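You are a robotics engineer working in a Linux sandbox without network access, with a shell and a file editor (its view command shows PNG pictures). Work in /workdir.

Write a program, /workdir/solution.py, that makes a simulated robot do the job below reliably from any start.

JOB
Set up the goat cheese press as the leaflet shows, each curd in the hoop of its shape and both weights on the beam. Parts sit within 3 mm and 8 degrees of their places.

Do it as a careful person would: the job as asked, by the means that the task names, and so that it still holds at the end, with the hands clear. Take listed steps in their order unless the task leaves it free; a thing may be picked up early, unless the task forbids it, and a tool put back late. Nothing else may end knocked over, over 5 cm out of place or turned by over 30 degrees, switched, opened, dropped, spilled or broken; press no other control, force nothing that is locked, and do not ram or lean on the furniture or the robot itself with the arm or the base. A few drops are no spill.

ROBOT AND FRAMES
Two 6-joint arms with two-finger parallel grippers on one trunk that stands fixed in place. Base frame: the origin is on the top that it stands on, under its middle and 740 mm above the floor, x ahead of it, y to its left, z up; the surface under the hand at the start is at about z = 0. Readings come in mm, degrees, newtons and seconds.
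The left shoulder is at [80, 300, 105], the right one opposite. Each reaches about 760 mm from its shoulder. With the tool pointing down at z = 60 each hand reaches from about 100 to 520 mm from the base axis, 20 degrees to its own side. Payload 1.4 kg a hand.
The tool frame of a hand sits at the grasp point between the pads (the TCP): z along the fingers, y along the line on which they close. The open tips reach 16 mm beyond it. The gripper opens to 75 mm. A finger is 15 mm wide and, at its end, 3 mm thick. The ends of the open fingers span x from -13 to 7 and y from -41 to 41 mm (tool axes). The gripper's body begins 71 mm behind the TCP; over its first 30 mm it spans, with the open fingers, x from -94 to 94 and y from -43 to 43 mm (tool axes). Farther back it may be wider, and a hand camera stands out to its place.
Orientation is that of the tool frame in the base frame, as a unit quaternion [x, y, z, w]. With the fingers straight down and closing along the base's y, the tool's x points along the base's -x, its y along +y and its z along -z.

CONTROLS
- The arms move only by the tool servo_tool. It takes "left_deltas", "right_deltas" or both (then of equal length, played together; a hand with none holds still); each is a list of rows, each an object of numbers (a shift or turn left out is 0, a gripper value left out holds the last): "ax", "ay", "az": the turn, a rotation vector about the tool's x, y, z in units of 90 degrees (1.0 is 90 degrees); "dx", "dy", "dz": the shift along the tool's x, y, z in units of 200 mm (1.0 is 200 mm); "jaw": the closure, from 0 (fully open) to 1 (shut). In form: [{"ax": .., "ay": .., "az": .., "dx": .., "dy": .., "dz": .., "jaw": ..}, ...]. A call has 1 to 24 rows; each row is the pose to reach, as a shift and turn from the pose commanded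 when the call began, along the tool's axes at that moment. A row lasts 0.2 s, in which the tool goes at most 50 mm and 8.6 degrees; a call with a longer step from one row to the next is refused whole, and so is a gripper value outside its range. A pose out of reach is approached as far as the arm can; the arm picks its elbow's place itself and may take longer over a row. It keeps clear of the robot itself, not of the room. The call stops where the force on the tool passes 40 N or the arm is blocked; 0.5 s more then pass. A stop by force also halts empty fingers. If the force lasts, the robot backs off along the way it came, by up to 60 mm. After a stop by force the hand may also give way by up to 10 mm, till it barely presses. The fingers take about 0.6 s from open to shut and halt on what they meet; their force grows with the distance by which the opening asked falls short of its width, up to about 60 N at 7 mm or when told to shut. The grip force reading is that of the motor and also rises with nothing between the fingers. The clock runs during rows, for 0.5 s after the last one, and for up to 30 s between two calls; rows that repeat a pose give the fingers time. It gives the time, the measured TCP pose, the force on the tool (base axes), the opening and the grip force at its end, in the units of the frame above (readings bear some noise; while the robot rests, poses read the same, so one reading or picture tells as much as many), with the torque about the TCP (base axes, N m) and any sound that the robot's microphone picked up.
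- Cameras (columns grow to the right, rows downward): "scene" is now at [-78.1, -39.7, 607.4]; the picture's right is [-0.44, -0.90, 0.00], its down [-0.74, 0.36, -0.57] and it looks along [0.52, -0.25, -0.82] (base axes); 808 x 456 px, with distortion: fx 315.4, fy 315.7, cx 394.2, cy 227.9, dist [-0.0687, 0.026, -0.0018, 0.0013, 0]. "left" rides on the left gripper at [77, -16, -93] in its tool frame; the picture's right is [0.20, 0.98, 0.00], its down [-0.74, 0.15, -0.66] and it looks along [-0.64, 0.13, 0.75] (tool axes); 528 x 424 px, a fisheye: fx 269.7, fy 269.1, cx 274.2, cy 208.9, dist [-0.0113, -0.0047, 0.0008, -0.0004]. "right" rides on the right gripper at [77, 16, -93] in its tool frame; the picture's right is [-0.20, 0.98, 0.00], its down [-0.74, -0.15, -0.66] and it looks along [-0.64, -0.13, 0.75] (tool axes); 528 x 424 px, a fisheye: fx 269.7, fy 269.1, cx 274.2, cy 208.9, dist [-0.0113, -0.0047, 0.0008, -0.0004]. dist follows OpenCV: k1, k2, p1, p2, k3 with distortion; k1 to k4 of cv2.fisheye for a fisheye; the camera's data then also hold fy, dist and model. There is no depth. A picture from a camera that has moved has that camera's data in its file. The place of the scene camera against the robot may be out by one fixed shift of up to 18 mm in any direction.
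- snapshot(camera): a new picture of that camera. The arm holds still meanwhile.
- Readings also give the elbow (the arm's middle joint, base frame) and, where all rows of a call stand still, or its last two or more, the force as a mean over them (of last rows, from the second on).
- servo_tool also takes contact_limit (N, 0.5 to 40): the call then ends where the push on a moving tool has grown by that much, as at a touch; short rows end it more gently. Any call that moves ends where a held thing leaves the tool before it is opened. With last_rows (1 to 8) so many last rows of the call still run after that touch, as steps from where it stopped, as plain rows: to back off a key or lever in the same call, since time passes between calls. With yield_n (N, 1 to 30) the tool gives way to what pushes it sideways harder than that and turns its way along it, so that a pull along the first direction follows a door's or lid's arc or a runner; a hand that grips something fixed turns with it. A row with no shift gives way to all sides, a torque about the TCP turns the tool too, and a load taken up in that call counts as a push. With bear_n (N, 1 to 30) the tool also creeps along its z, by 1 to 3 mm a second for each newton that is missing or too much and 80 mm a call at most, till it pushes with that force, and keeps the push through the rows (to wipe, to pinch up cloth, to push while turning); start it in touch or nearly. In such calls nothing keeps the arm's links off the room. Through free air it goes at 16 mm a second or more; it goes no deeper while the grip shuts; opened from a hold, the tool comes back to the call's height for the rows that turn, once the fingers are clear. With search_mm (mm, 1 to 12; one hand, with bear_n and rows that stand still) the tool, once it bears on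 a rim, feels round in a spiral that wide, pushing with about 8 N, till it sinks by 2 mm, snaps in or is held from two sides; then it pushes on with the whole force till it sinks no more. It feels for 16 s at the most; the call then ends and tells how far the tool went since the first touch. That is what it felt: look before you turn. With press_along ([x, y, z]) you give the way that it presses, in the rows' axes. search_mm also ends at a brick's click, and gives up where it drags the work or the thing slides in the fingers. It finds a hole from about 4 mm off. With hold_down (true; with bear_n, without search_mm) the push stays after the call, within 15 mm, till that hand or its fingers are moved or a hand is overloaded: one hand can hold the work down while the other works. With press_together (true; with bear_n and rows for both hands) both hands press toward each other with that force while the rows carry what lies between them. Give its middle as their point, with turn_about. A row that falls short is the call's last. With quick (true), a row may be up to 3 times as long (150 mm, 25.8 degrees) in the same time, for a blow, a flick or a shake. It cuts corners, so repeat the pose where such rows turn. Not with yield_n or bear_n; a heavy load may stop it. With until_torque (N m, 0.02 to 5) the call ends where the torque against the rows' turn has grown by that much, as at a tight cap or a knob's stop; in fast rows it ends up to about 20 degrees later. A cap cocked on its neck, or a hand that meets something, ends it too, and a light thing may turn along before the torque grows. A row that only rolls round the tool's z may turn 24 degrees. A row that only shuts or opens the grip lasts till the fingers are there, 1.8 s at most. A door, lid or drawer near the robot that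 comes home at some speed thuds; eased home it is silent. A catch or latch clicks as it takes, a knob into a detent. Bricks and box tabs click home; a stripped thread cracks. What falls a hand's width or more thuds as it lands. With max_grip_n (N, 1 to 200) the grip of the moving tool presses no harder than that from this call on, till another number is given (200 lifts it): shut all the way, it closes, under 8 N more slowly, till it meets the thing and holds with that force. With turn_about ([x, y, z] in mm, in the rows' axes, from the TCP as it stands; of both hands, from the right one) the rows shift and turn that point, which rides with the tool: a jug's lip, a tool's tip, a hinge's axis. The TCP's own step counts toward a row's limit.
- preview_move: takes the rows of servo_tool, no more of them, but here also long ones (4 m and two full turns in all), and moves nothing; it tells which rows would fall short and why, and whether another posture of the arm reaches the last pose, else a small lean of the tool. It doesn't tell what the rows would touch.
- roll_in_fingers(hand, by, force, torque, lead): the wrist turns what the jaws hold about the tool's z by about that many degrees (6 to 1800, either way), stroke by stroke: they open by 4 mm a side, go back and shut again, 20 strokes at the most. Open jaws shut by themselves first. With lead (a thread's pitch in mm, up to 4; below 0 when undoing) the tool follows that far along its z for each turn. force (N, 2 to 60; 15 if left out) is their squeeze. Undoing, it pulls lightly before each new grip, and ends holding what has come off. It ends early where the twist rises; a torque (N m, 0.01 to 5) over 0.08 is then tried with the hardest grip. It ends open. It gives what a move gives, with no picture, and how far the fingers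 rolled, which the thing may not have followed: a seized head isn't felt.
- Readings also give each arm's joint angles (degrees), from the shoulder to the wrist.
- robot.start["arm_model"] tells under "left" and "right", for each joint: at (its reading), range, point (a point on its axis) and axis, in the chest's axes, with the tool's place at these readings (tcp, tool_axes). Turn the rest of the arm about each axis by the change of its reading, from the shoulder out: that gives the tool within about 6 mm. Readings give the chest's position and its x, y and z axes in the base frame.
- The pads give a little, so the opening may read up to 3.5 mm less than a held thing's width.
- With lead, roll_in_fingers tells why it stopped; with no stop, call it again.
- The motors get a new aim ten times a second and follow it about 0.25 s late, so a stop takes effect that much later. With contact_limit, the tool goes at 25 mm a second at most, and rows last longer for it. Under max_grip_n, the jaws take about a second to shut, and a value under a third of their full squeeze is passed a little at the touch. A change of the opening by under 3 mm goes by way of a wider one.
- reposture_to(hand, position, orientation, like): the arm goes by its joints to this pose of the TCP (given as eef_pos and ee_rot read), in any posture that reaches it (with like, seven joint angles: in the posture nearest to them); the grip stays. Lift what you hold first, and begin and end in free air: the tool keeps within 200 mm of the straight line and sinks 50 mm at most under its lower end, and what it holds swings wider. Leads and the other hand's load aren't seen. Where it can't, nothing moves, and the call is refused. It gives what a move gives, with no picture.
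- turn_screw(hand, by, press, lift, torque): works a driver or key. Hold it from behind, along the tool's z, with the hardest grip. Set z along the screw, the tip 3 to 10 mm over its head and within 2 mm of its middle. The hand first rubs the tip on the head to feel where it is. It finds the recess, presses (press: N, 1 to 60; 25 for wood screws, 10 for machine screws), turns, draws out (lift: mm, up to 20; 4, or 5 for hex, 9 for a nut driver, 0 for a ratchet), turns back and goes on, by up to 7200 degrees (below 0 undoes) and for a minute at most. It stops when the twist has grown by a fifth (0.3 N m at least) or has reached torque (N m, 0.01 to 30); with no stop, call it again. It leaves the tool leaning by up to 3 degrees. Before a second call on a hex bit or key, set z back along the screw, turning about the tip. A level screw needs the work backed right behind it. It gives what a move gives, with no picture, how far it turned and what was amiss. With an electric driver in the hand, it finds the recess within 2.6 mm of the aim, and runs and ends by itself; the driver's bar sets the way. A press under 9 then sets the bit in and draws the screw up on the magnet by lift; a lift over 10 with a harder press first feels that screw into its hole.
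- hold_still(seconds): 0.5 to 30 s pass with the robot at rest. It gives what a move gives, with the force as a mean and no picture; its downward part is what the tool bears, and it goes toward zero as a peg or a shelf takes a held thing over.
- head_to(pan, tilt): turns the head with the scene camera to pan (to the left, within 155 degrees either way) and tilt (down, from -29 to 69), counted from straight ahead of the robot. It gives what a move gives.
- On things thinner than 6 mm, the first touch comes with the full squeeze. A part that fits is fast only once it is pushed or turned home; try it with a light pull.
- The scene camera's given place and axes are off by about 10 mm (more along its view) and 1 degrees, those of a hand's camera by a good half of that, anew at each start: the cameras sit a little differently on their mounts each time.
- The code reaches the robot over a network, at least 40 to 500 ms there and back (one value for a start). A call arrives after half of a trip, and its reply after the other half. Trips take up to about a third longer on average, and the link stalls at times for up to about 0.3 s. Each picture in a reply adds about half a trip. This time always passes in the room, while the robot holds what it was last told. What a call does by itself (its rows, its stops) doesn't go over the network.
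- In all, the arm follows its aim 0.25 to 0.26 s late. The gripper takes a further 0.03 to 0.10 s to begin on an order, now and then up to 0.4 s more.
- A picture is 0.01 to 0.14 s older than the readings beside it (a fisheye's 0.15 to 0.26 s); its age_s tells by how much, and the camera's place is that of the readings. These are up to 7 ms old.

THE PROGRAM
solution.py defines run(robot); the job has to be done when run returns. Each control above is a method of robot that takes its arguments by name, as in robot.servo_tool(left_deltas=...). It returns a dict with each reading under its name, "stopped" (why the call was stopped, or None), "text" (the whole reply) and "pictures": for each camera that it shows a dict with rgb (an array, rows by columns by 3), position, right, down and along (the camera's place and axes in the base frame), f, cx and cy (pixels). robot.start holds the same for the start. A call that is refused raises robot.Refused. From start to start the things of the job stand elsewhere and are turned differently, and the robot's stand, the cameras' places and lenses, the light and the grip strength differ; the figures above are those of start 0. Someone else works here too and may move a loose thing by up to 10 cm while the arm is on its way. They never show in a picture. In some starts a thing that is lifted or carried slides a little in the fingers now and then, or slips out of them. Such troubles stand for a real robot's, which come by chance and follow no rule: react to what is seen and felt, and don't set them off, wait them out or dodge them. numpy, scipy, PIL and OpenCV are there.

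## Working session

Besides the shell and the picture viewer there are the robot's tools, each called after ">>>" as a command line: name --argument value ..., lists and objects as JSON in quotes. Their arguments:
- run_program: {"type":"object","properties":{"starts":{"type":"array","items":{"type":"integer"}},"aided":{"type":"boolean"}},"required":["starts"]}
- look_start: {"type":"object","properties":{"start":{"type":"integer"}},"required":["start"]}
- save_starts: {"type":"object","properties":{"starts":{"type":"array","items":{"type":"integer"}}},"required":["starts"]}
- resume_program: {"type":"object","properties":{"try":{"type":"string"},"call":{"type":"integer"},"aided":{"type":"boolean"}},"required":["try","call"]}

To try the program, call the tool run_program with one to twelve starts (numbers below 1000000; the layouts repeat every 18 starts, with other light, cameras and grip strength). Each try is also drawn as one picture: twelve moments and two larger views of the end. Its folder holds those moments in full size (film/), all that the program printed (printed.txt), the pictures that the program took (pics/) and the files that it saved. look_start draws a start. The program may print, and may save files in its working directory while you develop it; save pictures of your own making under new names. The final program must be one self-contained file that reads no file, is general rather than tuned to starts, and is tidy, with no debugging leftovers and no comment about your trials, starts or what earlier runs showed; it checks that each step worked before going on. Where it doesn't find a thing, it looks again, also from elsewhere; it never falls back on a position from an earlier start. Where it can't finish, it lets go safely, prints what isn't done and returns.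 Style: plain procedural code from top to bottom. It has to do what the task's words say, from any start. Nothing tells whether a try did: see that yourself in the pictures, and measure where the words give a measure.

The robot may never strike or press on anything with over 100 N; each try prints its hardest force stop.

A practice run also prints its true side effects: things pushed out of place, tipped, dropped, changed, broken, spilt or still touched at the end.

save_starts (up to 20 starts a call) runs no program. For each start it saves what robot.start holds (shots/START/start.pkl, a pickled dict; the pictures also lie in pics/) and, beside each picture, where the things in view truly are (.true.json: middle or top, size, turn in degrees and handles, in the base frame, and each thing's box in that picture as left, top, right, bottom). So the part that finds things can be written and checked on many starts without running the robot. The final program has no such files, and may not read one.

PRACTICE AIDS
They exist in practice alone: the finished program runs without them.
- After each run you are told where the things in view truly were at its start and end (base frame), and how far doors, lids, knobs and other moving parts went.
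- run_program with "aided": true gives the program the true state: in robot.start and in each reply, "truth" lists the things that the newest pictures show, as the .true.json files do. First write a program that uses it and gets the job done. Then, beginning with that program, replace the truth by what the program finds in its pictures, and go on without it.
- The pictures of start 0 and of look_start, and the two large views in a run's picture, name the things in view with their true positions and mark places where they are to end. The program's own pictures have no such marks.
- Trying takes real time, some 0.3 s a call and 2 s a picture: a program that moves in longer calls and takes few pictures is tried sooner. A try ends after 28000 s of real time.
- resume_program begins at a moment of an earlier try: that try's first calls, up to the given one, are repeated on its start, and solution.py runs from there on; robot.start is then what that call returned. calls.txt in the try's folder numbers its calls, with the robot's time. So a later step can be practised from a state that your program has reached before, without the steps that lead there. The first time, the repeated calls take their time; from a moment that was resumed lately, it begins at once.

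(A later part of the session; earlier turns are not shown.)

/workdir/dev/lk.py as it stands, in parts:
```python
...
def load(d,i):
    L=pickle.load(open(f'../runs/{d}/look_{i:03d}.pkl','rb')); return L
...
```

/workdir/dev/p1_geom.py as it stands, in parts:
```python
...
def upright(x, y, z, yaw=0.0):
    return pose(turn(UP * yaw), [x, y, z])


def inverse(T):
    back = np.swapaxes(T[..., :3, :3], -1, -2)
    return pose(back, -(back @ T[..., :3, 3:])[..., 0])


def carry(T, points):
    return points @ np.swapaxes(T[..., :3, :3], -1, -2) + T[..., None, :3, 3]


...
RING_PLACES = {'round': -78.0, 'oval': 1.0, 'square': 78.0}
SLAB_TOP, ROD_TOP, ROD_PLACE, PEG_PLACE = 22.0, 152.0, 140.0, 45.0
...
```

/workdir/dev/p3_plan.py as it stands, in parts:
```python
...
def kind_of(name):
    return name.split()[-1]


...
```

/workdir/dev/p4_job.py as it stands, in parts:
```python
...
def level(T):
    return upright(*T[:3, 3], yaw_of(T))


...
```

```bash
cd /workdir/dev; cat p3_plan.py; cat meas20.py | head -60; cat rep.sh
```

```text
from p2_see import *


# ---------------------------------------------------------------- room and reach

def hand_pose(position, heading, tilt):
    """The tool with level closing line, its camera side away from the heading and its fingers tilted to it."""
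    heading, tilt = np.broadcast_arrays(heading, tilt)
    return pose(turn(heading[..., None] * UP) @ turn(tilt[..., None] * [0, -1, 0]) @ TOOL_DOWN, position)


def gaps_to_things(W, points, radii, but, steep):
    """Distances of balls from the table and the things on it. Height above a thing counts steep times."""
    steep = np.broadcast_to(steep, len(points))
    gaps = (points[:, 2] - radii) * steep
    for name, T in W['poses'].items():
        if name == W['held'] or name in but:
            continue
        model, local = MODELS[name], carry(inverse(T), points)
        near = np.flatnonzero((np.hypot(*local[:, :2].T) < model['radius'] + 45 + radii)
                              & (local[:, 2] < model['height'] + 45 + radii))
        for solid in model['solids']:
            out = local[near] @ solid['planes'][:, :3].T + solid['planes'][:, 3] + 0.4
            side, over = out[:, :-2].max(1), out[:, -2:].max(1)
            if solid['hole'] is not None:
                side = np.maximum(side, 0.4 - (local[near] @ solid['hole'][:, :3].T + solid['hole'][:, 3]).max(1))
            gap = np.hypot(np.maximum(side, 0), np.maximum(over, 0)) + np.minimum(np.maximum(side, over), 0)
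            gaps[near] = np.minimum(gaps[near], np.maximum(gap - radii[near], (over - radii[near]) * steep[near]))
    return gaps


def gaps_to_segment(points, a, b):
    along = np.clip(((points - a) * (b - a)).sum(-1) / ((b - a) ** 2).sum(-1), 0, 1)
    return np.linalg.norm(points - a - along[..., None] * (b - a), axis=-1)


def clearance(W, tools, opening, but=(), steep=1, load=None):
    """How far hand, arm and load keep from all things and from the robot, for each tool pose."""
    balls = gripper_balls(opening)
    hand = carry(tools, balls[:, :3])
    shoulder, elbow, joint, wrist = np.moveaxis(forward(W['arm'], joints_for(W['arm'], tools)[0])[1], 1, 0)
    own = np.minimum.reduce([gaps_to_segment(hand, W['arm']['foot'], W['arm']['foot'] + UP * 40) - 84,
                             gaps_to_segment(hand, shoulder[:, None], elbow[:, None]) - 50,
                             np.hypot(hand[..., 0], hand[..., 1]) - 60]) - balls[:, 3]
    forearm = [joint + (elbow - joint) * k for k in (0, 0.2, 0.4, 0.6)]
    upper_arm = [shoulder + (elbow - shoulder) * k for k in (0.5, 0.7, 0.87, 1)]
    points = [hand, np.stack([wrist] + forearm + upper_arm, 1)]
    radii = [balls[:, 3], [36] * 5 + [55, 68, 78, 74]]
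    if load is not None:
        points.append(carry(tools, load))
        radii.append(np.zeros(len(load)))
        own = np.hstack([own, gaps_to_segment(points[-1], W['arm']['foot'], W['arm']['foot'] + UP * 100) - 48])
    points, radii = np.concatenate(points, 1), np.tile(np.concatenate(radii), len(tools))
    gaps = gaps_to_things(W, points.reshape(-1, 3), radii, but, np.where(radii < 3.5, steep, 1)).reshape(len(tools), -1)
    return np.minimum(gaps.min(1), own.min(1))


def load_points(W):
    return carry(W['poses'][W['held']], MODELS[W['held']]['skin']) if W['held'] else None


def leaned_to_reach(W, tools, room=2.5 * DEG, pivot=np.zeros(3), axis=None):
    """Tool poses leaned outward as little as brings them within reach, and the leans (inf: no lean does).

    They turn about a pivot in the tool frame, round the given axis or else square to the way out."""
    tools, leaned = tools.copy(), np.full(len(tools), np.inf)
    axes = np.cross(unit((tools[:, :3, 3] - W['arm']['foot']) * [1, 1, 0]), UP)
    axes = axes if axis is None else np.sign(axes @ axis)[:, None] * axis
    for leans in np.split(np.r_[0:10:0.5, 10:61] * DEG, [1, 26]):
        todo = np.flatnonzero(np.isinf(leaned))
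        if len(todo):
            turns = turn((axes[todo, None] * leans[:, None]).reshape(-1, 3)).reshape(len(todo), -1, 3, 3)
            about = (tools[todo] @ pose(np.eye(3), pivot))[:, None]
            tries = pose(turns @ about[..., :3, :3], about[..., :3, 3]) @ pose(np.eye(3), -pivot)
            fits = joints_to_read(W, tries)[1] > np.broadcast_to(room, len(tools))[todo, None]
            tools[todo] = tries[np.arange(len(todo)), fits.argmax(1)]
            leaned[todo] = np.where(fits.any(1), leans[fits.argmax(1)], np.inf)
    return tools, leaned


# ---------------------------------------------------------------- ways

def polar(W, T):
    """A tool pose as radius, bearing and height round the arm's foot, and three angles from straight down."""
    x, y, _ = T[:3, 3] - W['arm']['foot']
    bearing = np.arctan2(y, x)
    angles = Rotation.from_matrix(turn(-bearing * UP) @ T[:3, :3] @ TOOL_DOWN).as_euler('ZYX')
    return np.r_[np.hypot(x, y), bearing, T[2, 3], angles]


def from_polar(W, c):
    axes = turn(c[..., 1:2] * UP) @ Rotation.from_euler('ZYX', c[..., 3:]).as_matrix() @ TOOL_DOWN
    place = np.stack([c[..., 0] * np.cos(c[..., 1]), c[..., 0] * np.sin(c[..., 1]), c[..., 2]], -1)
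    return pose(axes, place + W['arm']['foot'])


def leg_length(a, b):
    return np.linalg.norm((b - a) * [1, (a[0] + b[0]) / 2, 1, 130, 130, 130])


def try_way(W, keys, opening, margin):
    """The poses along a way through key points, and by how much their clearance beats the margin."""
    legs = [np.linspace(a, b, int(leg_length(a, b) / 12) + 2)[1:] for a, b in zip(keys, keys[1:])]
    tools = from_polar(W, np.vstack([keys[:1]] + legs))
    gone = np.r_[0, np.cumsum(np.linalg.norm(np.diff(tools[:, :3, 3], axis=0), axis=1))]
    rooms = joints_to_read(W, tools[[0, -1]])[1] - 1e-4
    rooms = np.minimum(rooms[0] + np.sqrt(gone) * 0.4 * DEG, rooms[1] + np.sqrt(gone[-1] - gone) * 0.4 * DEG)
    tools, leans = leaned_to_reach(W, tools, np.minimum(rooms, 2.5 * DEG))
    if np.isinf(leans).any():
        return tools, -1e3
    gaps = clearance(W, tools, opening, load=load_points(W))
    needed = np.minimum(margin, np.minimum(gaps[0] + 0.15 * gone, gaps[-1] + 0.15 * (gone[-1] - gone)) - 1.5)
    return tools, (gaps - needed).min()


def lowered(W, tools, opening):
    """A way with a load, brought as far down as is free so that a slip does little harm, and its price."""
    feet = (tools @ W['poses'][W['held']])[:, 2, 3]
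    lowest, waiting = feet.copy(), np.arange(1, len(tools) - 1)
    while len(waiting):
        lower = (np.ceil(lowest[waiting] / 8) - 1) * 8
        tries = lifted(tools[waiting], (lower - feet[waiting])[:, None])
        free = (clearance(W, tries, opening, load=load_points(W)) > 18) & (joints_to_read(W, tries)[1] > DEG)
        waiting = waiting[free]
        lowest[waiting] = lower[free]
    turns = np.linalg.norm(step_of(inverse(tools[:-1]) @ tools[1:])[:, 3:], axis=1)
    steps = np.hypot(np.linalg.norm(np.diff(tools[:, :2, 3], axis=0), axis=1), 130 * turns)
    apart = np.abs(np.subtract.outer(*[np.r_[0, np.cumsum(steps)]] * 2))
    widened = np.where(apart < 55, lowest, 0).max(1)
    bridged = np.where(apart < 45, widened, np.inf).min(1)
    heights = np.minimum((bridged - 1.5 * apart).max(1), feet)
    lengths = np.hypot(steps, np.diff(heights))
    return lifted(tools, (heights - feet)[:, None])[np.r_[True, lengths > 0.01]], lengths @ np.maximum(heights[1:], 35)


def ways_over(W, a, up_a, up_b, b, height, goal):
    """Prices and key points of ways that rise from a to up_a, pass at a height and sink from up_b to b."""
    ways = [(0, [a, up_a, up_b, b])]
    for share in (0, 0.25, 0.5, 0.75, 1):
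        for radius in (150, 190, 240, 300, 360, 420):
            via = np.r_[radius, a[1] + (b[1] - a[1]) * share, height, a[3:] + (b[3:] - a[3:]) * share]
            ways.append((40, [a, up_a, via, up_b, b]))
    for radius in (170, 300, 360, 420):
        ways.append((80, [a, up_a, *[np.r_[radius, c[1], height, c[3:]] for c in (a, b)], up_b, b]))
    for side in (-125, 125) if W['held'] else ():
        beside = polar(W, pose(goal[:3, :3], goal[:3, 3] + (goal @ W['poses'][W['held']])[:3, 1] * side))
        beside[2] = up_b[2]
        ways.append((-60, [a, up_a, beside, up_b, b]))
    return ways


def ways_between(W, a, b, goal):
    """Key points of ways from a to b, those first that are short, and low with a load or high without.

    Last come those on which the hand leans far out, which bends the arm and so raises its elbow."""
    ways = [(0, [a, b])] if leg_length(a, b) < 70 else []
    low = min(a[2], b[2])
    for height in np.r_[low + np.array([20, 50, 75, 105]), 170, 195, 215] if W['held'] else (110, 150, 190, 215):
        ups = np.array([np.r_[c[:2], max(c[2], height), c[3:]] for c in (a, b)])
        leaned = [polar(W, T) for T in leaned_to_reach(W, from_polar(W, ups), 14 * DEG)[0]]
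        for extra, (up_a, up_b) in [(0, ups), (1000, leaned)]:
            extra += 3 * height if W['held'] else -0.5 * height
            ways += [(price + extra, keys) for price, keys in ways_over(W, a, up_a, up_b, b, height, goal)]
    return [keys for _, keys in sorted(ways, key=lambda way: way[0] + sum(map(leg_length, way[1], way[1][1:])))]


def plan_way(W, goal, opening):
    """Tool poses along a free way, or along the least tight one. None if there is none."""
    margin = 13 if W['held'] else 18
    free, tight = [], (None, 6 - margin)
    for keys in ways_between(W, polar(W, tool_pose(W)), polar(W, goal), goal):
        tools, spare = try_way(W, keys, opening, margin)
        if spare < 0:
            tight = max(tight, (tools, spare), key=lambda way: way[1])
        elif not W['held'] or len(keys) == 2:
            return tools
        else:
            free.append(lowered(W, tools, opening))
            if len(free) == 8:
                break
    return min(free, key=lambda way: way[1])[0] if free else tight[0]


def viewpoint(W, point, nearest=165):
    """A free tool pose, little turned from the present one, from which the camera looks steeply down on a point."""
    choices = np.arange(-180, 180, 20), (-15, 0, 15), nearest + np.arange(0, 180, 25)
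    swing, tilt, distance = np.array(np.meshgrid(*choices)).reshape(3, -1)
    tools = hand_pose(np.zeros(3), yaw_of(tool_pose(W) @ pose(TOOL_DOWN, np.zeros(3))) + swing * DEG, tilt * DEG)
    seen = carry(W['mount'], np.outer(distance, unit(np.array([0, -0.4, 1]))))
    tools[:, :3, 3] = point - np.einsum('nij,nj->ni', tools[:, :3, :3], seen)
    costs = np.abs(swing) / 40 + distance / 30 + tilt / 12 + 99 * (joints_to_read(W, tools)[1] < 3 * DEG)
    best = np.argsort(costs)[:120]
    return tools[best[(costs[best] + np.maximum(22 - clearance(W, tools[best], W['opening']), 0)).argmin()]]


# ---------------------------------------------------------------- grasps

# For each kind of part: how high over its foot the fingertips end, the squeeze in N, the gap
# on each side of it on the way in and on letting go, and how far it goes down into its seat while held.
GRIPS = {'tray': (6.5, 200, 7, 3.5, 8), 'plate': (7.6, 30, 7, 3.5, 4.5), 'hoop': (28.0, 20, 7, 3.5, 8),
         'curd': (14.0, 14, 8, 3.5, 12), 'follower': (19.0, 30, 9, 4, 12), 'beam': (2.8, 200, 8, 5, 41),
         'weight': (6.0, 200, 8, 4, 24)}
FINGERTIPS = np.array([(7, 0, 16.5), (-5, 0, 16)])
HOVER = 36.0


def kind_of(name):
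    return name.split()[-1]


def holds_of(name):
    """Ways to hold a part: (place along its y, heading, width, height of the fingertips, drawback)."""
    kind, low = kind_of(name), GRIPS[kind_of(name)][0]
    around = np.arange(24) * 15 * DEG
    if kind == 'tray':
        return [(y, heading, 4, low, 0) for y in (-48.3, 48.3) for heading in (0, np.pi)]
    if kind == 'beam':
        return [(0, heading, 48, low, 0) for heading in (0, np.pi)]
    if kind in ('weight', 'follower'):
        return [(0, heading, 54.7 if kind == 'weight' else 21.8, low, 0) for heading in around]
    a, b = np.array(SHAPES[name.split()[0]][:2]) - {'plate': 3.8, 'hoop': 0, 'curd': 4.4}[kind]
    if not name.startswith('oval'):
        return [(0, heading, 2 * a, low, 0) for heading in (around if name.startswith('round') else around[::6])]
    holds = []
    for heading in around[::6]:
        for skew in (0, -18 * DEG, 18 * DEG):
            width = 2 * np.hypot(a * np.sin(heading + skew), b * np.cos(heading + skew))
            drawback = 7 * (skew != 0) + 3 * (width > 55) + 6 * (width > 65)
            holds.append((0, heading + skew, round(width, 1), low, drawback))
    return holds


def grasps_of(name):
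    """Tool poses in a part's frame with the fingers round it, the widths between them and their drawbacks."""
    y, heading, width, low, drawback, tilt = np.array(
        [(*hold, tilt) for hold in holds_of(name) for tilt in range(-20, 51, 5)]).T
    tools = hand_pose(np.zeros(3), heading, tilt * DEG)
    tools[:, :3, 3] = -np.einsum('nij,nj->ni', tools[:, :3, :3], np.c_[0.5 + tilt / 30, 0 * tilt, 12 + 0 * tilt])
    tools[:, 1, 3] += y
    tools[:, 2, 3] += low - carry(tools, FINGERTIPS)[..., 2].min(1)
    return tools, width, drawback + 0.11 * np.abs(tilt)


def backed_off(tools, height):
    """Tool poses drawn back along the fingers till they have risen by height."""
    return pose(tools[..., :3, :3], tools[..., :3, 3] + tools[..., :3, 2] * height / tools[..., 2, 2:3])


def lifted(tools, height):
    return pose(tools[..., :3, :3], tools[..., :3, 3] + UP * height)


def ease(W, name, stages, opening):
    """How easy it is for the hand to pass through stages of poses; below 0 it can't.

    Poses like those at which something went wrong count less."""
    rounded = stages[0].reshape(-1, 16).round(2) + 0.0
    _, first, index = np.unique(rounded, axis=0, return_index=True, return_inverse=True)
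    stages = [tools[first] for tools in stages]
    room = np.min([joints_to_read(W, tools)[1] for tools in stages], axis=0) / DEG
    scores, fit = np.full(len(room), -99.0), np.flatnonzero(room > 1)
    if len(fit):
        gap = np.min([clearance(W, tools[fit], opening, [name], 4) for tools in stages], axis=0)
        twist = np.abs(joints_for(W['arm'], stages[0][fit])[0][:, 5]) / DEG
        merit = 6 * np.log(np.clip(gap, 1, 16)) + 3 * np.log(np.minimum(room[fit], 8)) + (120 - twist) / 80
        for failed in W['failed']:
            off = step_of(inverse(failed) @ stages[0][fit])
            alike = (np.linalg.norm(off[:, :3], axis=1) < 20) & (np.linalg.norm(off[:, 3:], axis=1) < 18 * DEG)
            merit *= np.where(alike, 0.6, 1)
        scores[fit] = np.where(gap > 1.5, merit, gap - 50)
    return scores[index.ravel()]


def ease_of_setting(W, name, tools, clear, width):
    """How easy it is to set a part down with the tool at these poses, coming from clear above."""
    highest = lifted(tools, (clear + 6) if kind_of(name) != 'beam' else 8)
    opening = min(width + 2 * GRIPS[kind_of(name)][3], 75)
    return ease(W, name, [tools, (tools + highest) / 2, highest, backed_off(tools, 15)], opening)


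def choose_grasp(W, name, goals, clear):
    """The best grasp (in the part's frame) and its width for bringing a part to one of some poses, or None."""
    tools, widths, drawbacks = grasps_of(name)
    scores = -drawbacks
    for width in np.unique(widths):
        same = np.flatnonzero(widths == width)
        picks = W['poses'][name] @ tools[same]
        stages = [picks, backed_off(picks, 18), backed_off(picks, HOVER), lifted(picks, 4)]
        taking = ease(W, name, stages, min(width + 2 * GRIPS[kind_of(name)][2], 75))
        scores[same] += np.where(taking > 0, taking, -1e3)
        same = same[taking > 0]
        if len(same):
            places = (goals[None] @ tools[same, None]).reshape(-1, 4, 4)
            setting = ease_of_setting(W, name, places, clear, width).reshape(len(same), -1).max(1)
            scores[same] += np.where(setting > 0, 1.5 * setting, -1e3)
    best = scores.argmax()
    return (tools[best], widths[best]) if scores[best] > -100 else None


def turned_alike(name, T):
    """All poses in which a part looks as it does at T."""
    period = MODELS[name]['symmetry'] or 15 * DEG
    return T @ pose(turn(np.outer(np.arange(0, 2 * np.pi - 1e-3, period), UP)), np.zeros(3))
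import numpy as np
# base, tray, round p/h/f, oval p/h/f, square p/h/f, beam, weights  (x y yaw)
D={76:"280 -291 -84;281 -290 -83;272 -212;272 -213;271 -213;281 -290 -84;281 -291 96;280 -291 -83;290 -367 -173;290 -367 7;290 -367 -173;279 -292 -83;284 -335;274 -248",
77:"235 -276 -77;235 -277 -77;217 -200;218 -201;218 -201;235 -277 -77;234 -276 103;235 -277 -77;253 -353 -77;254 -353 103;254 -353 -168;235 -275 -77;244 -319;224 -230",
78:"266 -283 -86;266 -283 -86;261 -206;261 -206;262 -206;266 -285 93;266 -285 -87;266 -286 -87;272 -361 -176;272 -361 3;273 -360 -177;267 -284 94;270 -328;265 -240",
79:"279 -285 -101;279 -285 -100;293 -209;293 -209;292 -209;279 -286 79;279 -286 -101;278 -285 -102;265 -362 170;265 -362 -10;266 -363 170;280 -286 79;272 -329;288 -240",
80:"269 -282 -100;268 -283 -100;282 -206;282 -206;282 -206;268 -284 -100;269 -284 -100;269 -283 -100;256 -359 80;256 -359 -10;257 -359 -100;269 -282 81;263 -326;276 -238",
81:"301 -296 -92;302 -296 -92;303 -218;304 -218;304 -218;301 -298 88;301 -298 -92;302 -297 -92;299 -374 178;299 -374 -2;300 -374 -92;302 -295 -92;301 -341;302 -250",
82:"255 -268 -92;254 -269 -91;256 -191;256 -191;256 -191;254 -271 89;254 -270 -90;253 -270 -90;252 -347 -91;252 -346 -2;252 -346 177;256 -268 88;254 -313;258 -223",
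83:"282 -281 -94;283 -282 -94;288 -204;288 -204;288 -204;282 -283 86;281 -282 -93;280 -282 -93;276 -360 176;276 -360 -4;276 -360 -94;283 -282 86;279 -327;285 -237",
84:"259 -285 -94;259 -286 -94;264 -208;264 -208;264 -208;258 -286 -94;258 -286 -94;258 -286 -94;254 -363 176;254 -363 -4;254 -363 177;259 -284 86;257 -329;261 -239",
85:"275 -288 -83;274 -288 -83;266 -210;265 -210;266 -210;274 -288 -84;275 -288 96;275 -288 -84;284 -365 -173;283 -365 6;284 -365 -174;276 -288 -83;281 -332;270 -243",
86:"289 -292 -88;290 -292 -88;286 -214;286 -215;286 -215;289 -293 -89;289 -293 -90;289 -294 -90;293 -369 -178;293 -370 91;293 -370 -89;290 -292 -88;292 -337;288 -248",
87:"271 -282 -76;271 -282 -76;252 -206;251 -206;252 -206;271 -283 104;270 -283 104;270 -283 -75;290 -357 -166;290 -357 13;290 -357 -167;272 -282 -76;284 -326;261 -239"}
N='tray rp rh rf op oh of sp sh sf beam w1 w2'.split(); U=[0,-78,-78,-78,1,1,1,78,78,78,0,45,-45]; S=[360,0,0,0,180,180,180,90,90,90,180,0,0]
A=[]
for k,s in D.items():
    r=[np.array(x.split(),float) for x in s.split(';')]; b=r[0]; a=np.radians(b[2]); R=np.array([[np.cos(a),np.sin(a)],[-np.sin(a),np.cos(a)]])
    e=np.array([R@(p[:2]-b[:2])-[u,0] for p,u in zip(r[1:],U)]); A.append(e); d=np.hypot(*e.T)
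    t=[abs((p[2]-b[2]+s/2)%s-s/2) if s else 0 for p,s in zip(r[1:],S)]
    print(k,'worst',N[d.argmax()],d.max().round(1),e[d.argmax()].round(1),'turn',max(t))
A=np.array(A); print({n:tuple(m.round(1).tolist()) for n,m in zip(N,A.mean(0))})
#!/bin/bash
# rep.sh batch : troubles of each run
for d in /workdir/runs/$1_start*; do echo "== $(basename $d)"; grep -hE "^set_aside [a-z]|^lose  |^(close_on|line_up|inspect) -> False|STOP|REACH|^travel -> [^N]|thud|Traceback|est False|put_in_place -> [^N]" $d/dbg.txt | sed -e 's/(right hand)//; s/; the commanded.*//; s/F \[[^]]*\]//' | cut -c1-150 | head -${2:-12}; done
```

```bash
cd /workdir/dev; export OMP_NUM_THREADS=1; cat tails.py; python3 tails.py 021 2>&1 | tail -40; cat tray_b.py; cat bias2.py; cat stub.py; cat dbg.py
```

```text
import re,sys,glob,collections,numpy as np
D=collections.defaultdict(list)
for f in sum([glob.glob(f'../runs/{p}_start*/dbg.txt') for p in sys.argv[1:]],[]):
    seen=set()
    for m in re.finditer(r"vs seat \[([^\]]*)\][^\n]*\nSEATED\? ([a-z ]+) est (\w+) \[(.*)\] true \w+ \[(.*)\]",open(f).read()):
        e=np.array(m[5].split(),float); est=np.array(m[4].split(),float)
        if abs(e[:2]).max()<8 and m[2] not in seen: seen.add(m[2]); D[m[2].split()[-1]].append((est[0],np.hypot(*e[:2]),f[8:-8],m[2],m[1],e[:2],m[3]))
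for k,v in D.items():
    a=np.array([x[:2] for x in v]); print(k,len(v),'est pct 50/90/max',np.percentile(a[:,0],[50,90,100]).round(1),'true',np.percentile(a[:,1],[50,90,100]).round(1))
    for x in v:
        if x[0]>1.8 or x[1]>2.4: print('     ',x[2],x[3],'est',x[0],x[4],'true',x[1].round(1),x[5],x[6])
tray 12 est pct 50/90/max [0.6 1.3 1.4] true [1.  1.4 2.2]
plate 36 est pct 50/90/max [0.8 1.2 1.7] true [1.4 2.5 2.9]
      021_start99 round plate est 1.7 -0.9 -1.4 0.0 true 2.6 [ 2.  -1.7] True
      021_start98 round plate est 0.8 -0.8 0.1 0.0 true 2.8 [-0.7 -2.7] True
      021_start94 round plate est 1.1 -1.1 -0.3 0.1 true 2.9 [ 0.3 -2.9] True
      021_start90 round plate est 0.5 -0.5 0.3 0.0 true 2.6 [-1.2 -2.3] True
hoop 36 est pct 50/90/max [0.8 1.3 1.8] true [1.3 2.3 3.5]
      021_start99 round hoop est 1.8 -0.1 1.8 0.1 true 2.6 [ 2.  -1.7] True
      021_start90 round hoop est 1.1 -1.1 -0.4 0.1 true 3.5 [-1.1 -3.3] True
      021_start90 oval hoop est 1.1 -0.9 0.6 0.1 true 3.1 [-0.7 -3. ] True
curd 36 est pct 50/90/max [0.7 1.2 1.8] true [1.2 2.8 3.5]
      021_start92 oval curd est 0.9 -0.6 0.7 -0.1 true 2.8 [-2. -2.] True
      021_start89 square curd est 1.1 -0.8 -0.7 0.1 true 2.9 [-0.6 -2.8] True
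      021_start90 square curd est 1.8 -0.8 1.7 0.0 true 3.2 [-2.4 -2.1] True
      021_start90 oval curd est 1.3 -0.8 0.9 -0.1 true 3.5 [-1.7 -3.1] True
      021_start95 square curd est 1.1 -1.0 0.5 0.0 true 2.7 [-1.5 -2.3] True
follower 36 est pct 50/90/max [0.5 0.9 1.6] true [1.2 2.2 3.3]
      021_start89 oval follower est 1.6 -1.6 0.1 -0.0 true 3.3 [-1.4 -3. ] True
      021_start90 round follower est 0.4 -0.3 0.3 -0.0 true 2.6 [-1.2 -2.3] True
beam 12 est pct 50/90/max [0.6 0.8 1. ] true [0.5 1.4 1.4]
weight 18 est pct 50/90/max [0.6 1.  1.2] true [1.  1.2 1.4]
import re,glob,numpy as np
for f in sorted(sum([glob.glob(f'../runs/{p}_start*/dbg.txt') for p in ('021',)],[])):
    t=open(f).read(); t=t[:t.index('SEATED? tray')+120]
    a,c=t.rsplit('set_in_seat -> True',1); a,b=a.rsplit('line_up -> True',1)
    g=lambda s:re.findall(r"tra vs seat \[([^\]]*)\] \[([^\]]*)\]",s)[-1]
    tool=re.findall(r"tool \[([^\]]*)\]",b)[-1]
    print(f[8:-8],'tool',tool,'|',g(a),g(b),g(c),re.findall(r"true \w+ \[(.*)\]",c)[-1])
import re,sys,glob,collections,numpy as np
D=collections.defaultdict(list)
num=lambda s:np.array(s.split(),float)
for f in sum([glob.glob(f'../runs/{p}_start*/dbg.txt') for p in sys.argv[1:]],[]):
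    for blk in open(f).read().split('\nput_in_place ')[1:]:
        if blk.startswith('->') or 'set_in_seat -> True' not in blk or 'SEATED?' not in blk: continue
        name=blk.split(' (')[0]; k=name.split()[-1]
        a,b=blk.rsplit('line_up -> True',1); b,c=b.split('set_in_seat -> True',1)
        def last(t):
            m=re.findall(r"vs seat \[([^\]]*)\].*?(?:err \[([^\]]*)\])?\n",t)
            return (num(m[-1][0])[:2], num(m[-1][1])[:2] if m[-1][1] else np.array([np.nan]*2))
        try: r=np.r_[last(a+'\n')+last(b+'\n')+last(c+'\n')]
        except Exception as e: continue
        if np.nanmax(np.abs(r))<8: D[k].append(r)
np.set_printoptions(precision=1,suppress=True,linewidth=200)
print('cols: lineup est xy, err xy | descended est, err | inspected est, err')
for k,v in D.items(): print(f'{k:9}',len(v),np.nanmean(v,0),'\n            ',np.nanstd(v,0))
import os; os.environ['OMP_NUM_THREADS']='1'; os.environ['OPENBLAS_NUM_THREADS']='1'
import sys; sys.path.insert(0,'/workdir/dev')
import dbg
def run(robot):
    dbg.G['cheat']=False
    dbg.guarded(dbg.J.run,robot)
"""dev wrapper: logs calls, pickles states and pictures"""
import os,time,pickle,traceback,functools
import p4_job as J
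from p4_job import *
from t_see import short,err,TN
LOG=open('dbg.txt','w',buffering=1); G=dict(all={},n=0,pic=0,truth={},t0=time.time(),t=0)
def say(*a): print(*a,file=LOG)
def f(a,d=1): return '['+' '.join(f'{x:.{d}f}' for x in np.ravel(a))+']'
def dump(W): return {k:v for k,v in W.items() if k!='robot'}
class Proxy:
    def __init__(s,r): s.r=r; s.start=r.start; s.Refused=r.Refused
    def __getattr__(s,k):
        def call(**kw):
            out=getattr(s.r,k)(**kw); G['n']+=1; G['t']=out.get('t',G['t'])
            if out.get('truth'): G['truth']=out['truth']; G['all'].update({t['name']:t for t in out['truth']})
            if k=='snapshot': G['last']=out['pictures'].get('right')
            elif 'right_deltas' in kw:
                rows=kw['right_deltas']; r=rows[-1]; o={a:b for a,b in kw.items() if a!='right_deltas'}
                say(f"  #{G['n']} t{G['t']:.0f} {len(rows)}r {np.linalg.norm([r.get(a,0)*200 for a in('dx','dy','dz')]):.1f}mm",r.get('jaw',''),o or '','->',f(out['right_eef_pos']),'F',f(out['right_force']),'op',out['right_opening'],out['right_gripper_force'],'STOP '+str(out['stopped'])[:150] if out['stopped'] else '',*[l[:260].replace('right hand out of reach, approached as far as the arm can','REACH') for l in out['text'].split('\n') if any(w in l.lower() for w in('sound','short','heard','thud','click'))])
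            return out
        return call
def wrap_(name,after=None):
    fn=getattr(J,name)
    @functools.wraps(fn)
    def g(W,*a,**k):
        if after is None: say(f"{name} {a[0] if a and isinstance(a[0],str) else ''} (call {G['n']}, real {time.time()-G['t0']:.0f}s)")
        if name=='put_in_place': pickle.dump(dump(W),open(f"state_{G['n']}.pkl",'wb'))
        pre=pickle.dumps(dump(W)) if name=='look' else None
        out=fn(W,*a,**k)
        if after: after(W,out,pre,a)
        else: say(f"{name} -> {out}")
        return out
    setattr(J,name,g)
_fp=J.follow_parts
def fp(W,view):
    out=_fp(W,view); G['ms']=out[1]; return out
J.follow_parts=fp
def after_look(W,out,pre,a):
    G['pic']+=1; pickle.dump(dict(pre=pickle.loads(pre),post=dump(W),pic=G['last'],truth=G['truth'],args=a),open(f"look_{G['pic']:03d}.pkl",'wb'))
    s=' '.join(f"{short(n)}{'' if convincing(m) else '+' if n in out else '!'}{m['support']*100:.0f}/{m['surprise']:.0f}" for n,m in G['ms'].items() if m)
    new=[short(n) for n in out if n not in G['ms']]
    say(f" L{G['pic']} {s}",'new '+','.join(new) if new else '','MISSING '+str(W['missing']) if W['missing'] else '','play',f(W['play'][:3]),f"tool {f(tool_pose(W)[:3,3])}")
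    n=G.get('name')
    if n and is_known(W,n) and is_known(W,'base') and (W['held'] or n in W['seated']):
        T=part_pose(W,n); S=J.seat_of(W,n); s=f"    {short(n)} vs seat {f(T[:3,3]-S[:3,3])} {f(J.seat_error(W,n)[2:])}"
        if W['held']: s+=f" inhand {f(W['poses'][n][:3,3])} {f(turn_of(W['poses'][n][:3,:3]@G['R0'].T)/DEG) if 'R0' in G else ''}"; G.setdefault('R0',W['poses'][n][:3,:3])
        e,b=err(W,n,G['truth']) if G['truth'] else None,err(W,'base',G['truth']) if G['truth'] else None
        if e is not None: t=min([t for t in G['truth'] if t['name']==TN[n]],key=lambda t:np.linalg.norm(T[:2,3]-t['centre'][:2])); s+=f" | truth z {t['foot_top_z']} tilt {t['tilt']} err {f(e-(b if b is not None else 0))}"
        say(s)
    if not W['held']: G.pop('R0',None)
wrap_('look',after_look)
for n in ('put_in_place','pick_up','set_in_seat','set_aside','lose','travel','close_on','line_up','inspect'): wrap_(n)
_pp=J.put_in_place
def pp(W,name):
    G['name']=name; out=_pp(W,name); out and print('FAILED TRY',name,f"call {G['n']}"); return out
J.put_in_place=pp
def true_error(W,n):
    tr={}
    for t in G['all'].values(): tr.setdefault(t['name'],[]).append(t)
    T=part_pose(W,n); t=min([t for t in G['truth'] if t['name']==TN[n]] or tr[TN[n]],key=lambda t:np.linalg.norm(T[:2,3]-t['centre'][:2])); b=tr[TN['base']][-1]
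    B=upright(*b['centre'][:2],0,b['yaw']*DEG); k=kind_of(n); c=carry(inverse(B),np.array([t['centre']]))[0]
    u=RING_PLACES[n.split()[0]] if k in J.STACK else np.sign(c[0])*45 if k=='weight' else 0
    z=26+J.STACK[k] if k in J.STACK else {'tray':22,'beam':111,'weight':127}[k]; sy=MODELS[n]['symmetry']
    return np.array([c[0]-u,c[1],t['foot_top_z'][0]-z,t['tilt'],wrap((t['yaw']-b['yaw'])*DEG,sy)/DEG if sy else 0])
_is=J.is_seated
def is_(W,n):
    out=_is(W,n)
    if not G['truth'] or n not in W['seated']: return out
    e=true_error(W,n); ok=np.hypot(*e[:2])<3.6 and abs(e[2])<2.2 and e[3]<3
    say(f"SEATED? {n} est {out} {f(J.seat_error(W,n))} true {ok} {f(e)}")
    return ok if G.get('cheat') else out
J.is_seated=is_
def guarded(fn,robot):
    try: fn(Proxy(robot))
    except Exception: say(traceback.format_exc()); print(traceback.format_exc()[-700:])
    print('real',round(time.time()-G['t0']),'sim',G['t'],'calls',G['n'],'looks',G['pic'])
```

```bash
cd /workdir/dev; export OMP_NUM_THREADS=1; python3 bias2.py 017 018 021; python3 tray_b.py; cat lg.sh; bash lg.sh 021_start90 'put_in_place round plate' 70
```

```text
cols: lineup est xy, err xy | descended est, err | inspected est, err
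tray      37 [ 0.1 -0.   0.5  0.1  0.  -0.1  0.5  0.  -0.5 -0.1  0.   0. ] 
             [0.5 0.4 0.5 0.7 0.6 0.5 0.5 0.5 0.5 0.5 0.3 0.5]
plate     107 [-0.1 -0.   0.2 -0.3 -0.2 -0.3  0.1 -0.4 -0.4 -0.  -0.1 -0. ] 
             [0.4 0.4 1.1 0.6 0.4 0.5 1.  0.8 0.5 0.5 1.  0.4]
hoop      108 [-0.   0.1 -0.   0.1 -0.3  0.  -0.1  0.  -0.3  0.1 -0.   0.1] 
             [0.4 0.4 1.  0.6 0.5 0.4 1.  0.6 0.5 0.6 1.  0.5]
curd      107 [ 0.1  0.1  0.   0.2 -0.4  0.  -0.   0.2 -0.3  0.  -0.1  0.2] 
             [0.4 0.4 1.3 0.5 0.7 0.6 1.3 0.5 0.6 0.6 1.2 0.5]
follower  109 [ 0.   0.  -0.2  0.3  0.2 -0.1 -0.2  0.2 -0.1 -0.   0.1  0.2] 
             [0.3 0.4 1.2 0.4 0.7 0.4 1.3 0.4 0.5 0.4 1.2 0.4]
beam      37 [-0.1 -0.   0.2  0.2  0.1  0.   0.3  0.2  0.1  0.2  0.3  0.4] 
             [0.4 0.3 0.5 0.4 0.6 0.7 0.5 0.4 0.6 0.5 0.4 0.5]
weight    47 [0.1 0.  0.5 0.4 0.7 0.  0.3 0.4 0.2 0.  0.2 0.4] 
             [0.4 0.3 0.8 0.4 0.6 0.5 0.8 0.4 0.6 0.5 0.8 0.4]
021_start88 tool 259.5 -266.2 45.6 | ('-0.1 -0.1 9.9', '0.3 -0.1') ('0.2 -0.1 0.4', '0.3 0.1') ('-0.1 -0.1 -0.0', '0.1 0.1') 1.0 0.0 0.0 0.0 0.0
021_start89 tool 273.1 -273.3 45.7 | ('0.4 0.1 10.6', '0.4 -0.0') ('0.3 -0.5 0.2', '0.1 -0.0') ('-0.4 -0.4 -0.1', '0.1 -0.0') -0.1 -1.0 0.0 0.0 0.0
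021_start90 tool 254.0 -285.8 44.9 | ('0.3 -0.2 10.2', '0.4 -0.1') ('-0.8 0.6 0.3', '0.2 -0.1') ('-1.3 0.5 0.0', '0.0 0.0') -0.8 -2.1 0.0 0.0 1.0
021_start91 tool 240.2 -279.1 45.0 | ('0.5 -0.6 10.5', '0.3 -0.2') ('1.0 0.8 0.1', '0.3 -0.2') ('0.1 0.2 -0.0', '0.1 -0.2') 0.0 0.0 0.0 0.0 0.0
021_start92 tool 264.5 -295.1 44.6 | ('0.5 0.3 11.1', '0.2 -0.0') ('-0.5 -0.2 -0.6', '0.1 -0.0') ('-0.8 -0.2 -0.1', '0.0 -0.1') 0.0 -1.0 0.0 0.0 0.0
021_start93 tool 265.2 -264.4 46.2 | ('-0.2 -0.4 9.9', '0.4 -0.2') ('0.3 -0.5 0.4', '0.3 0.1') ('-0.2 -0.3 -0.0', '0.1 0.1') 0.0 0.0 0.0 0.0 0.0
021_start94 tool 221.8 -296.9 44.7 | ('0.8 -0.2 10.5', '0.5 -0.0') ('-0.5 -0.1 0.9', '0.0 -0.1') ('-1.2 -0.2 -0.0', '0.1 -0.0') -0.1 -1.0 0.0 0.0 0.0
021_start95 tool 188.9 -287.2 44.7 | ('0.5 0.4 10.6', '0.3 -0.1') ('0.6 -0.5 -0.2', '0.1 0.0') ('-0.1 -0.6 -0.1', '0.0 -0.0') -0.2 -1.0 0.0 0.0 0.0
021_start96 tool 211.2 -282.9 44.1 | ('0.8 0.5 12.0', '0.2 -0.1') ('0.6 -0.0 -0.4', '0.2 0.3') ('0.1 -0.0 0.0', '0.0 0.4') -0.0 0.0 0.0 0.0 0.0
021_start97 tool 242.7 -271.0 44.7 | ('0.4 0.4 11.5', '0.0 0.0') ('0.4 -0.7 -0.1', '0.1 -0.1') ('0.1 -0.5 -0.0', '0.1 0.1') 1.0 0.2 0.0 0.0 0.0
021_start98 tool 214.6 -271.8 44.7 | ('1.0 -0.4 11.1', '0.2 -0.0') ('-0.2 0.5 0.4', '0.1 -0.1') ('-0.7 0.7 -0.1', '0.1 0.0') -0.8 -1.2 0.0 0.0 0.0
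021_start99 tool 254.8 -298.9 44.2 | ('0.9 -0.2 10.3', '0.2 -0.2') ('0.4 -1.0 -0.5', '0.2 0.2') ('-0.1 -0.9 -0.0', '0.1 0.2') 1.0 0.0 0.0 0.0 0.0
#!/bin/bash
# lg.sh run 'from-pattern' nlines [all]
awk -v pat="$2" '$0~pat{p=1} p' /workdir/runs/$1/dbg.txt | if [ -n "$4" ]; then cat; else grep -vE "^travel  \(|^travel -> None|^  #[0-9]+ t[0-9]+ [0-9]+r [0-9.]+mm   ->.*[0-9] $"; fi | sed -e "s/{'max_grip_n': \([0-9]*\)}/g\1/; s/{'contact_limit': [0-9]*}/cl/; s/\(0\.[0-9][0-9][0-9]\)[0-9]*/\1/; s/stopped in row \([0-9]*\) (right hand): the force on the tool changed.*/touch r\1/; s/ play \[[^]]*\]//; s/(the readings are.*//" | cut -c1-175 | head -$3
put_in_place round plate (call 79, real 360s)
pick_up round plate (call 79, real 361s)
  #80 t167 2r 0.0mm 0.154 g200 -> [296.8 -375.6 152.7] F [0.6 -0.2 0.3] op 63.5 0.2 
 L22 bas81/5 rf100/0 tra85/2 oh100/3 rp100/2   tool [264.3 -52.6 60.7]
close_on round plate (call 83, real 375s)
  #84 t178 5r 30.7mm  cl -> [241.7 -62.6 31.0] F [0.0 0.7 0.8] op 63.5 0.2 
 L23 bas79/8 tra78/4 rf100/0 rp100/3 oh100/0   tool [261.0 -57.0 30.0]
  #90 t184 2r 0.0mm 0.288 g200 -> [244.8 -59.6 27.7] F [0.6 1.1 0.1] op 53.6 0.0 
  #92 t186 2r 0.0mm 1.0 g30 -> [244.4 -60.0 26.7] F [0.7 0.4 1.4] op 47.9 28.9 
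close_on -> True
 L24 bas87/4 rf100/0 tra77/2 oh100/1 rp94/1   tool [264.3 -54.0 36.9]
    rp vs seat [-53.6 167.1 -14.4] [1.1 0.0] inhand [-0.4 -0.0 25.3]  | truth z [11.0, 26.0] tilt 0 err [26.4 6.8 -0.1 6.0]
pick_up -> True
set_in_seat round plate (call 94, real 392s)
line_up round plate (call 97, real 417s)
 L25 tra86/3 bas94/1 rh81/2 bea99/0 rp88/0 op96/0   tool [317.1 -222.5 67.3]
    rp vs seat [-0.7 -1.7 15.9] [0.4 0.0] inhand [-0.2 0.0 25.4] [0.1 0.9 -0.0] | truth z [42.0, 58.0] tilt 1 err [9.3 -1.8 -0.8 6.0]
 L26 tra84/5 bas96/2 rh83/2 bea100/0 rp81/0 op96/1   tool [318.0 -221.4 58.7]
    rp vs seat [0.6 -1.0 7.3] [0.3 0.0] inhand [-0.3 0.0 25.4] [0.1 1.0 -0.1] | truth z [34.0, 50.0] tilt 0 err [9.4 -2.0 -1.4 5.9]
 L27 tra83/2 bas96/0 rh86/2 bea100/0 rp84/0 op96/0   tool [317.8 -220.2 58.8]
    rp vs seat [0.3 0.4 7.4] [0.4 0.0] inhand [-0.3 0.0 25.4] [0.2 1.0 -0.1] | truth z [34.0, 49.0] tilt 0 err [9.1 -2.6 -1.3 5.9]
line_up -> True
  #108 t213 3r 8.5mm  cl -> [316.8 -211.9 49.9] F [3.0 0.0 2.2] op 47.9 28.9 
 L28 tra87/0 bas96/1 rh88/2 bea100/0 rp93/0 op95/0   tool [317.5 -220.8 51.5]
    rp vs seat [0.2 -0.2 0.1] [0.2 0.0] inhand [-0.3 0.0 25.4] [0.2 1.0 -0.1] | truth z [26.0, 42.0] tilt 1 err [9.0 -2.2 -0.6 5.9]
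  #110 t214 2r 0.0mm 0.268 g200 -> [316.0 -212.1 49.5] F [1.3 -0.4 0.3] op 54.8 0.1 
set_in_seat -> True
inspect round plate (call 111, real 446s)
 L29 tra82/1 bas92/2 rh87/0 bea100/0 rp100/0 op100/1 sw97/0   tool [332.3 -264.6 96.1]
    rp vs seat [-0.5 0.3 0.0] [0.0 0.0] | truth z [26.0, 41.0] tilt 0 err [8.4 -1.8 -0.7 6.0]
SEATED? round plate est True [0.5 0.0 0.0 0.0] true True [-1.2 -2.3 0.0 0.0 0.0]
 L30 tra80/3 bas97/6 rh90/1 sw98/1 bea97/1 rp100/0 sh72/3 lea96/4 sp100/0   tool [320.3 -262.9 144.4]
    rp vs seat [-0.6 -0.0 0.3] [0.2 0.0] | truth z [26.0, 41.0] tilt 0 err [8.1 -2.0 -0.4 5.9]
SEATED? round plate est True [0.6 0.3 0.2 0.0] true True [-1.2 -2.3 0.0 0.0 0.0]
inspect -> False
 L31 tra75/0 bas97/2 rh89/1 sw98/0 bea98/0 rp100/0 sh!64/2 lea96/3 sp100/0   tool [320.3 -262.8 144.4]
put_in_place -> not right in its seat
put_in_place round plate (call 116, real 460s)
pick_up round plate (call 116, real 460s)
  #117 t224 2r 0.0mm 0.154 g200 -> [325.0 -252.3 144.8] F [1.7 -0.6 -0.4] op 63.6 0.0 
 L32 tra86/2 bas92/1 rh84/2 bea99/0 rp100/1   tool [317.1 -220.8 85.3]
close_on round plate (call 119, real 467s)
  #120 t229 5r 29.6mm  cl -> [318.1 -214.3 55.1] F [1.2 0.2 1.3] op 63.6 0.1 
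 L33 tra84/2 bas96/1 rh85/2 bea100/0 rp100/0   tool [318.1 -222.3 55.6]
  #126 t235 2r 0.0mm 0.288 g200 -> [317.4 -212.3 51.6] F [-0.6 -0.3 1.1] op 54.0 0.1 
  #128 t237 2r 0.0mm 1.0 g30 -> [316.8 -212.7 49.6] F [0.2 0.1 1.1] op 48.0 29.8 
close_on -> True
 L34 tra87/1 bas97/0 rh84/1 bea100/0 rp90/10 op96/0   tool [316.9 -221.1 60.5]
    rp vs seat [-0.9 -0.4 10.8] [4.5 0.0] inhand [-0.2 -0.1 23.7]  | truth z [36.0, 51.0] tilt 0 err [8.9 -1.8 0.1 5.8]
pick_up -> True
set_in_seat round plate (call 130, real 483s)
line_up round plate (call 131, real 486s)
 L35 tra85/1 bas95/1 rh85/2 bea99/0 rp73/2 op93/0   tool [317.1 -220.6 65.8]
    rp vs seat [0.4 -1.8 15.3] [2.0 0.0] inhand [-0.7 -0.1 24.7] [-0.1 -2.4 -0.0] | truth z [39.0, 59.0] tilt 4 err [8.8 -2.5 -0.4 5.8]
 L36 tra84/1 bas96/0 rh83/1 bea99/0 rp91/4 op96/1   tool [317.7 -218.4 58.5]
    rp vs seat [0.3 1.2 8.1] [1.6 0.0] inhand [-0.7 -0.1 24.5] [-0.5 -1.1 -0.0] | truth z [33.0, 50.0] tilt 2 err [8.9 -3.0 -0.6 5.8]
 L37 tra86/1 bas97/1 rh86/2 bea99/0 rp88/1 op96/1   tool [316.8 -219.2 58.0]
    rp vs seat [-0.4 -0.4 7.7] [0.4 0.0] inhand [-0.7 -0.2 24.4] [-0.6 -0.7 -0.0] | truth z [32.0, 51.0] tilt 4 err [9.2 -2.4 0.0 5.7]
line_up -> True
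  #143 t251 3r 8.8mm  cl -> [317.2 -210.0 51.0] F [0.4 -1.1 5.6] op 48.0 29.5 
 L38 tra86/1 bas95/2 rh91/3 bea98/0 rp100/0 op96/0   tool [317.7 -218.9 51.9]
    rp vs seat [0.4 -0.3 1.5] [0.3 0.0] inhand [-0.8 -0.2 24.6] [-0.7 -1.0 -0.0] | truth z [26.0, 45.0] tilt 4 err [9.0 -3.2 -0.2 5.7]
  #145 t252 2r 0.0mm 0.266 g200 -> [318.0 -209.5 49.7] F [1.2 0.1 0.6] op 55.0 0.0 
set_in_seat -> True
inspect round plate (call 146, real 517s)
 L39 tra84/1 bas95/2 rh88/1 bea100/0 rp100/1 op100/1 sw89/0   tool [334.6 -265.9 96.5]
    rp vs seat [-0.1 0.6 0.0] [0.0 0.0] | truth z [26.0, 41.0] tilt 0 err [8.5 -2.3 -0.7 5.8]
SEATED? round plate est True [0.6 0.0 0.0 0.0] true True [-2.2 -2.4 0.0 0.0 0.0]
inspect -> True
put_in_place -> None
```

```bash
cd /workdir/dev; export OMP_NUM_THREADS=1; cat > nominal.py <<'E'
import sys,glob,pickle,collections,numpy as np
import p4_job as J
from p4_job import *
D=collections.defaultdict(list)
for d in sum([sorted(glob.glob(f'../runs/{p}_start*')) for p in sys.argv[1:]],[]):
    fs=sorted(glob.glob(d+'/look_*.pkl'))
    if not fs: continue
    W=pickle.load(open(fs[-1],'rb'))['post']
    B=J.level(W['poses']['base']); tray=B@upright(0,0,SLAB_TOP,0 if B[1,0]<0 else np.pi)
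    for n in W['seated']:
        c=carry(inverse(tray),W['poses'][n][None,:3,3])[0]; k=kind_of(n)
        u=RING_PLACES[n.split()[0]] if k in J.STACK else np.sign(c[0])*45 if k=='weight' else 0
        D[k].append((c[0]-u,c[1],d[8:],n))
for k,v in D.items():
    a=np.array([x[:2] for x in v]); r=np.hypot(*a.T)
    print(f'{k:9}',len(v),'mean',a.mean(0).round(2),'sd',a.std(0).round(2),'pct50/90/max',np.percentile(r,[50,90,100]).round(1),[(x[2],x[3],round(float(q),1)) for x,q in zip(v,r) if q>2.3])
E
python3 nominal.py 017 018; python3 nominal.py 021; grep -n "RING_PLACES\|^SHAPES" p1_geom.py | head
```

```text
plate     72 mean [-0.04 -0.48] sd [0.62 0.94] pct50/90/max [1.  1.8 3.1] [('017_start46', 'round plate', 2.7), ('017_start46', 'square plate', 2.8), ('017_start46', 'oval plate', 3.1)]
hoop      72 mean [-0.01 -0.66] sd [0.61 0.91] pct50/90/max [0.8 1.7 4.2] [('017_start46', 'oval hoop', 2.5), ('018_start58', 'oval hoop', 4.1), ('018_start58', 'round hoop', 3.4), ('018_start58', 'square hoop', 4.2)]
curd      72 mean [-0.05 -0.34] sd [0.66 0.96] pct50/90/max [0.8 2.  3. ] [('017_start46', 'round curd', 2.7), ('017_start46', 'oval curd', 3.0), ('018_start60', 'square curd', 2.8), ('018_start62', 'square curd', 2.4)]
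follower  72 mean [ 0.05 -0.27] sd [0.63 1.01] pct50/90/max [0.7 1.8 3.7] [('017_start46', 'square follower', 2.4), ('017_start46', 'oval follower', 2.9), ('017_start49', 'square follower', 3.7), ('018_start58', 'square follower', 3.5), ('018_start58', 'oval follower', 2.3), ('018_start58', 'round follower', 3.4)]
beam      24 mean [-0.23  0.34] sd [0.52 0.52] pct50/90/max [0.7 1.3 1.5] []
tray      24 mean [-0.17  0.74] sd [0.72 2.17] pct50/90/max [1.1 3.1 7.2] [('017_start42', 'tray', 5.9), ('017_start43', 'tray', 3.0), ('017_start44', 'tray', 7.2), ('017_start46', 'tray', 3.2), ('018_start62', 'tray', 3.1)]
weight    48 mean [-0.23  0.63] sd [0.76 0.85] pct50/90/max [1.  2.1 2.5] [('017_start46', 'first weight', 2.5), ('017_start50', 'second weight', 2.5)]
curd      36 mean [-0.16 -0.72] sd [0.71 0.81] pct50/90/max [1. 2. 3.] [('021_start90', 'square curd', 2.7), ('021_start90', 'oval curd', 3.0)]
hoop      36 mean [-0.28 -0.87] sd [0.64 0.76] pct50/90/max [1.  1.7 4.1] [('021_start90', 'oval hoop', 2.6), ('021_start92', 'oval hoop', 4.1)]
plate     36 mean [ 0.04 -0.97] sd [0.96 0.69] pct50/90/max [1.4 1.9 4.1] [('021_start99', 'round plate', 4.1)]
weight    22 mean [-0.23 -0.08] sd [0.41 0.54] pct50/90/max [0.6 1.  1.3] []
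follower  36 mean [-0.14 -0.72] sd [0.65 0.89] pct50/90/max [0.9 2.1 3.3] [('021_start89', 'oval follower', 2.4), ('021_start90', 'round follower', 3.3), ('021_start92', 'square follower', 2.6), ('021_start94', 'square follower', 2.6)]
beam      12 mean [0.08 0.11] sd [0.44 0.51] pct50/90/max [0.6 1.  1.4] []
tray      12 mean [-0.01  1.38] sd [0.87 1.89] pct50/90/max [1.7 3.8 4. ] [('021_start89', 'tray', 4.0), ('021_start91', 'tray', 3.5), ('021_start92', 'tray', 3.5), ('021_start94', 'tray', 3.8), ('021_start95', 'tray', 2.9)]
84:SHAPES = {'round': (28.5, 28.5, None), 'oval': (35.0, 22.5, None), 'square': (26.0, 26.0, 10.3)}
86:RING_PLACES = {'round': -78.0, 'oval': 1.0, 'square': 78.0}
207:                  [(4, 4), (4, 8.1), (2.6, 8.1), (1.2, 6.3), (0.7, 4.4), (-5, 4.4)], (RING_PLACES[name], 0), skip=(2,))
208:        add_solid(m, shape, 4, TRAY_FLOOR, 8, (RING_PLACES[name], 0), hole=1.3)
```

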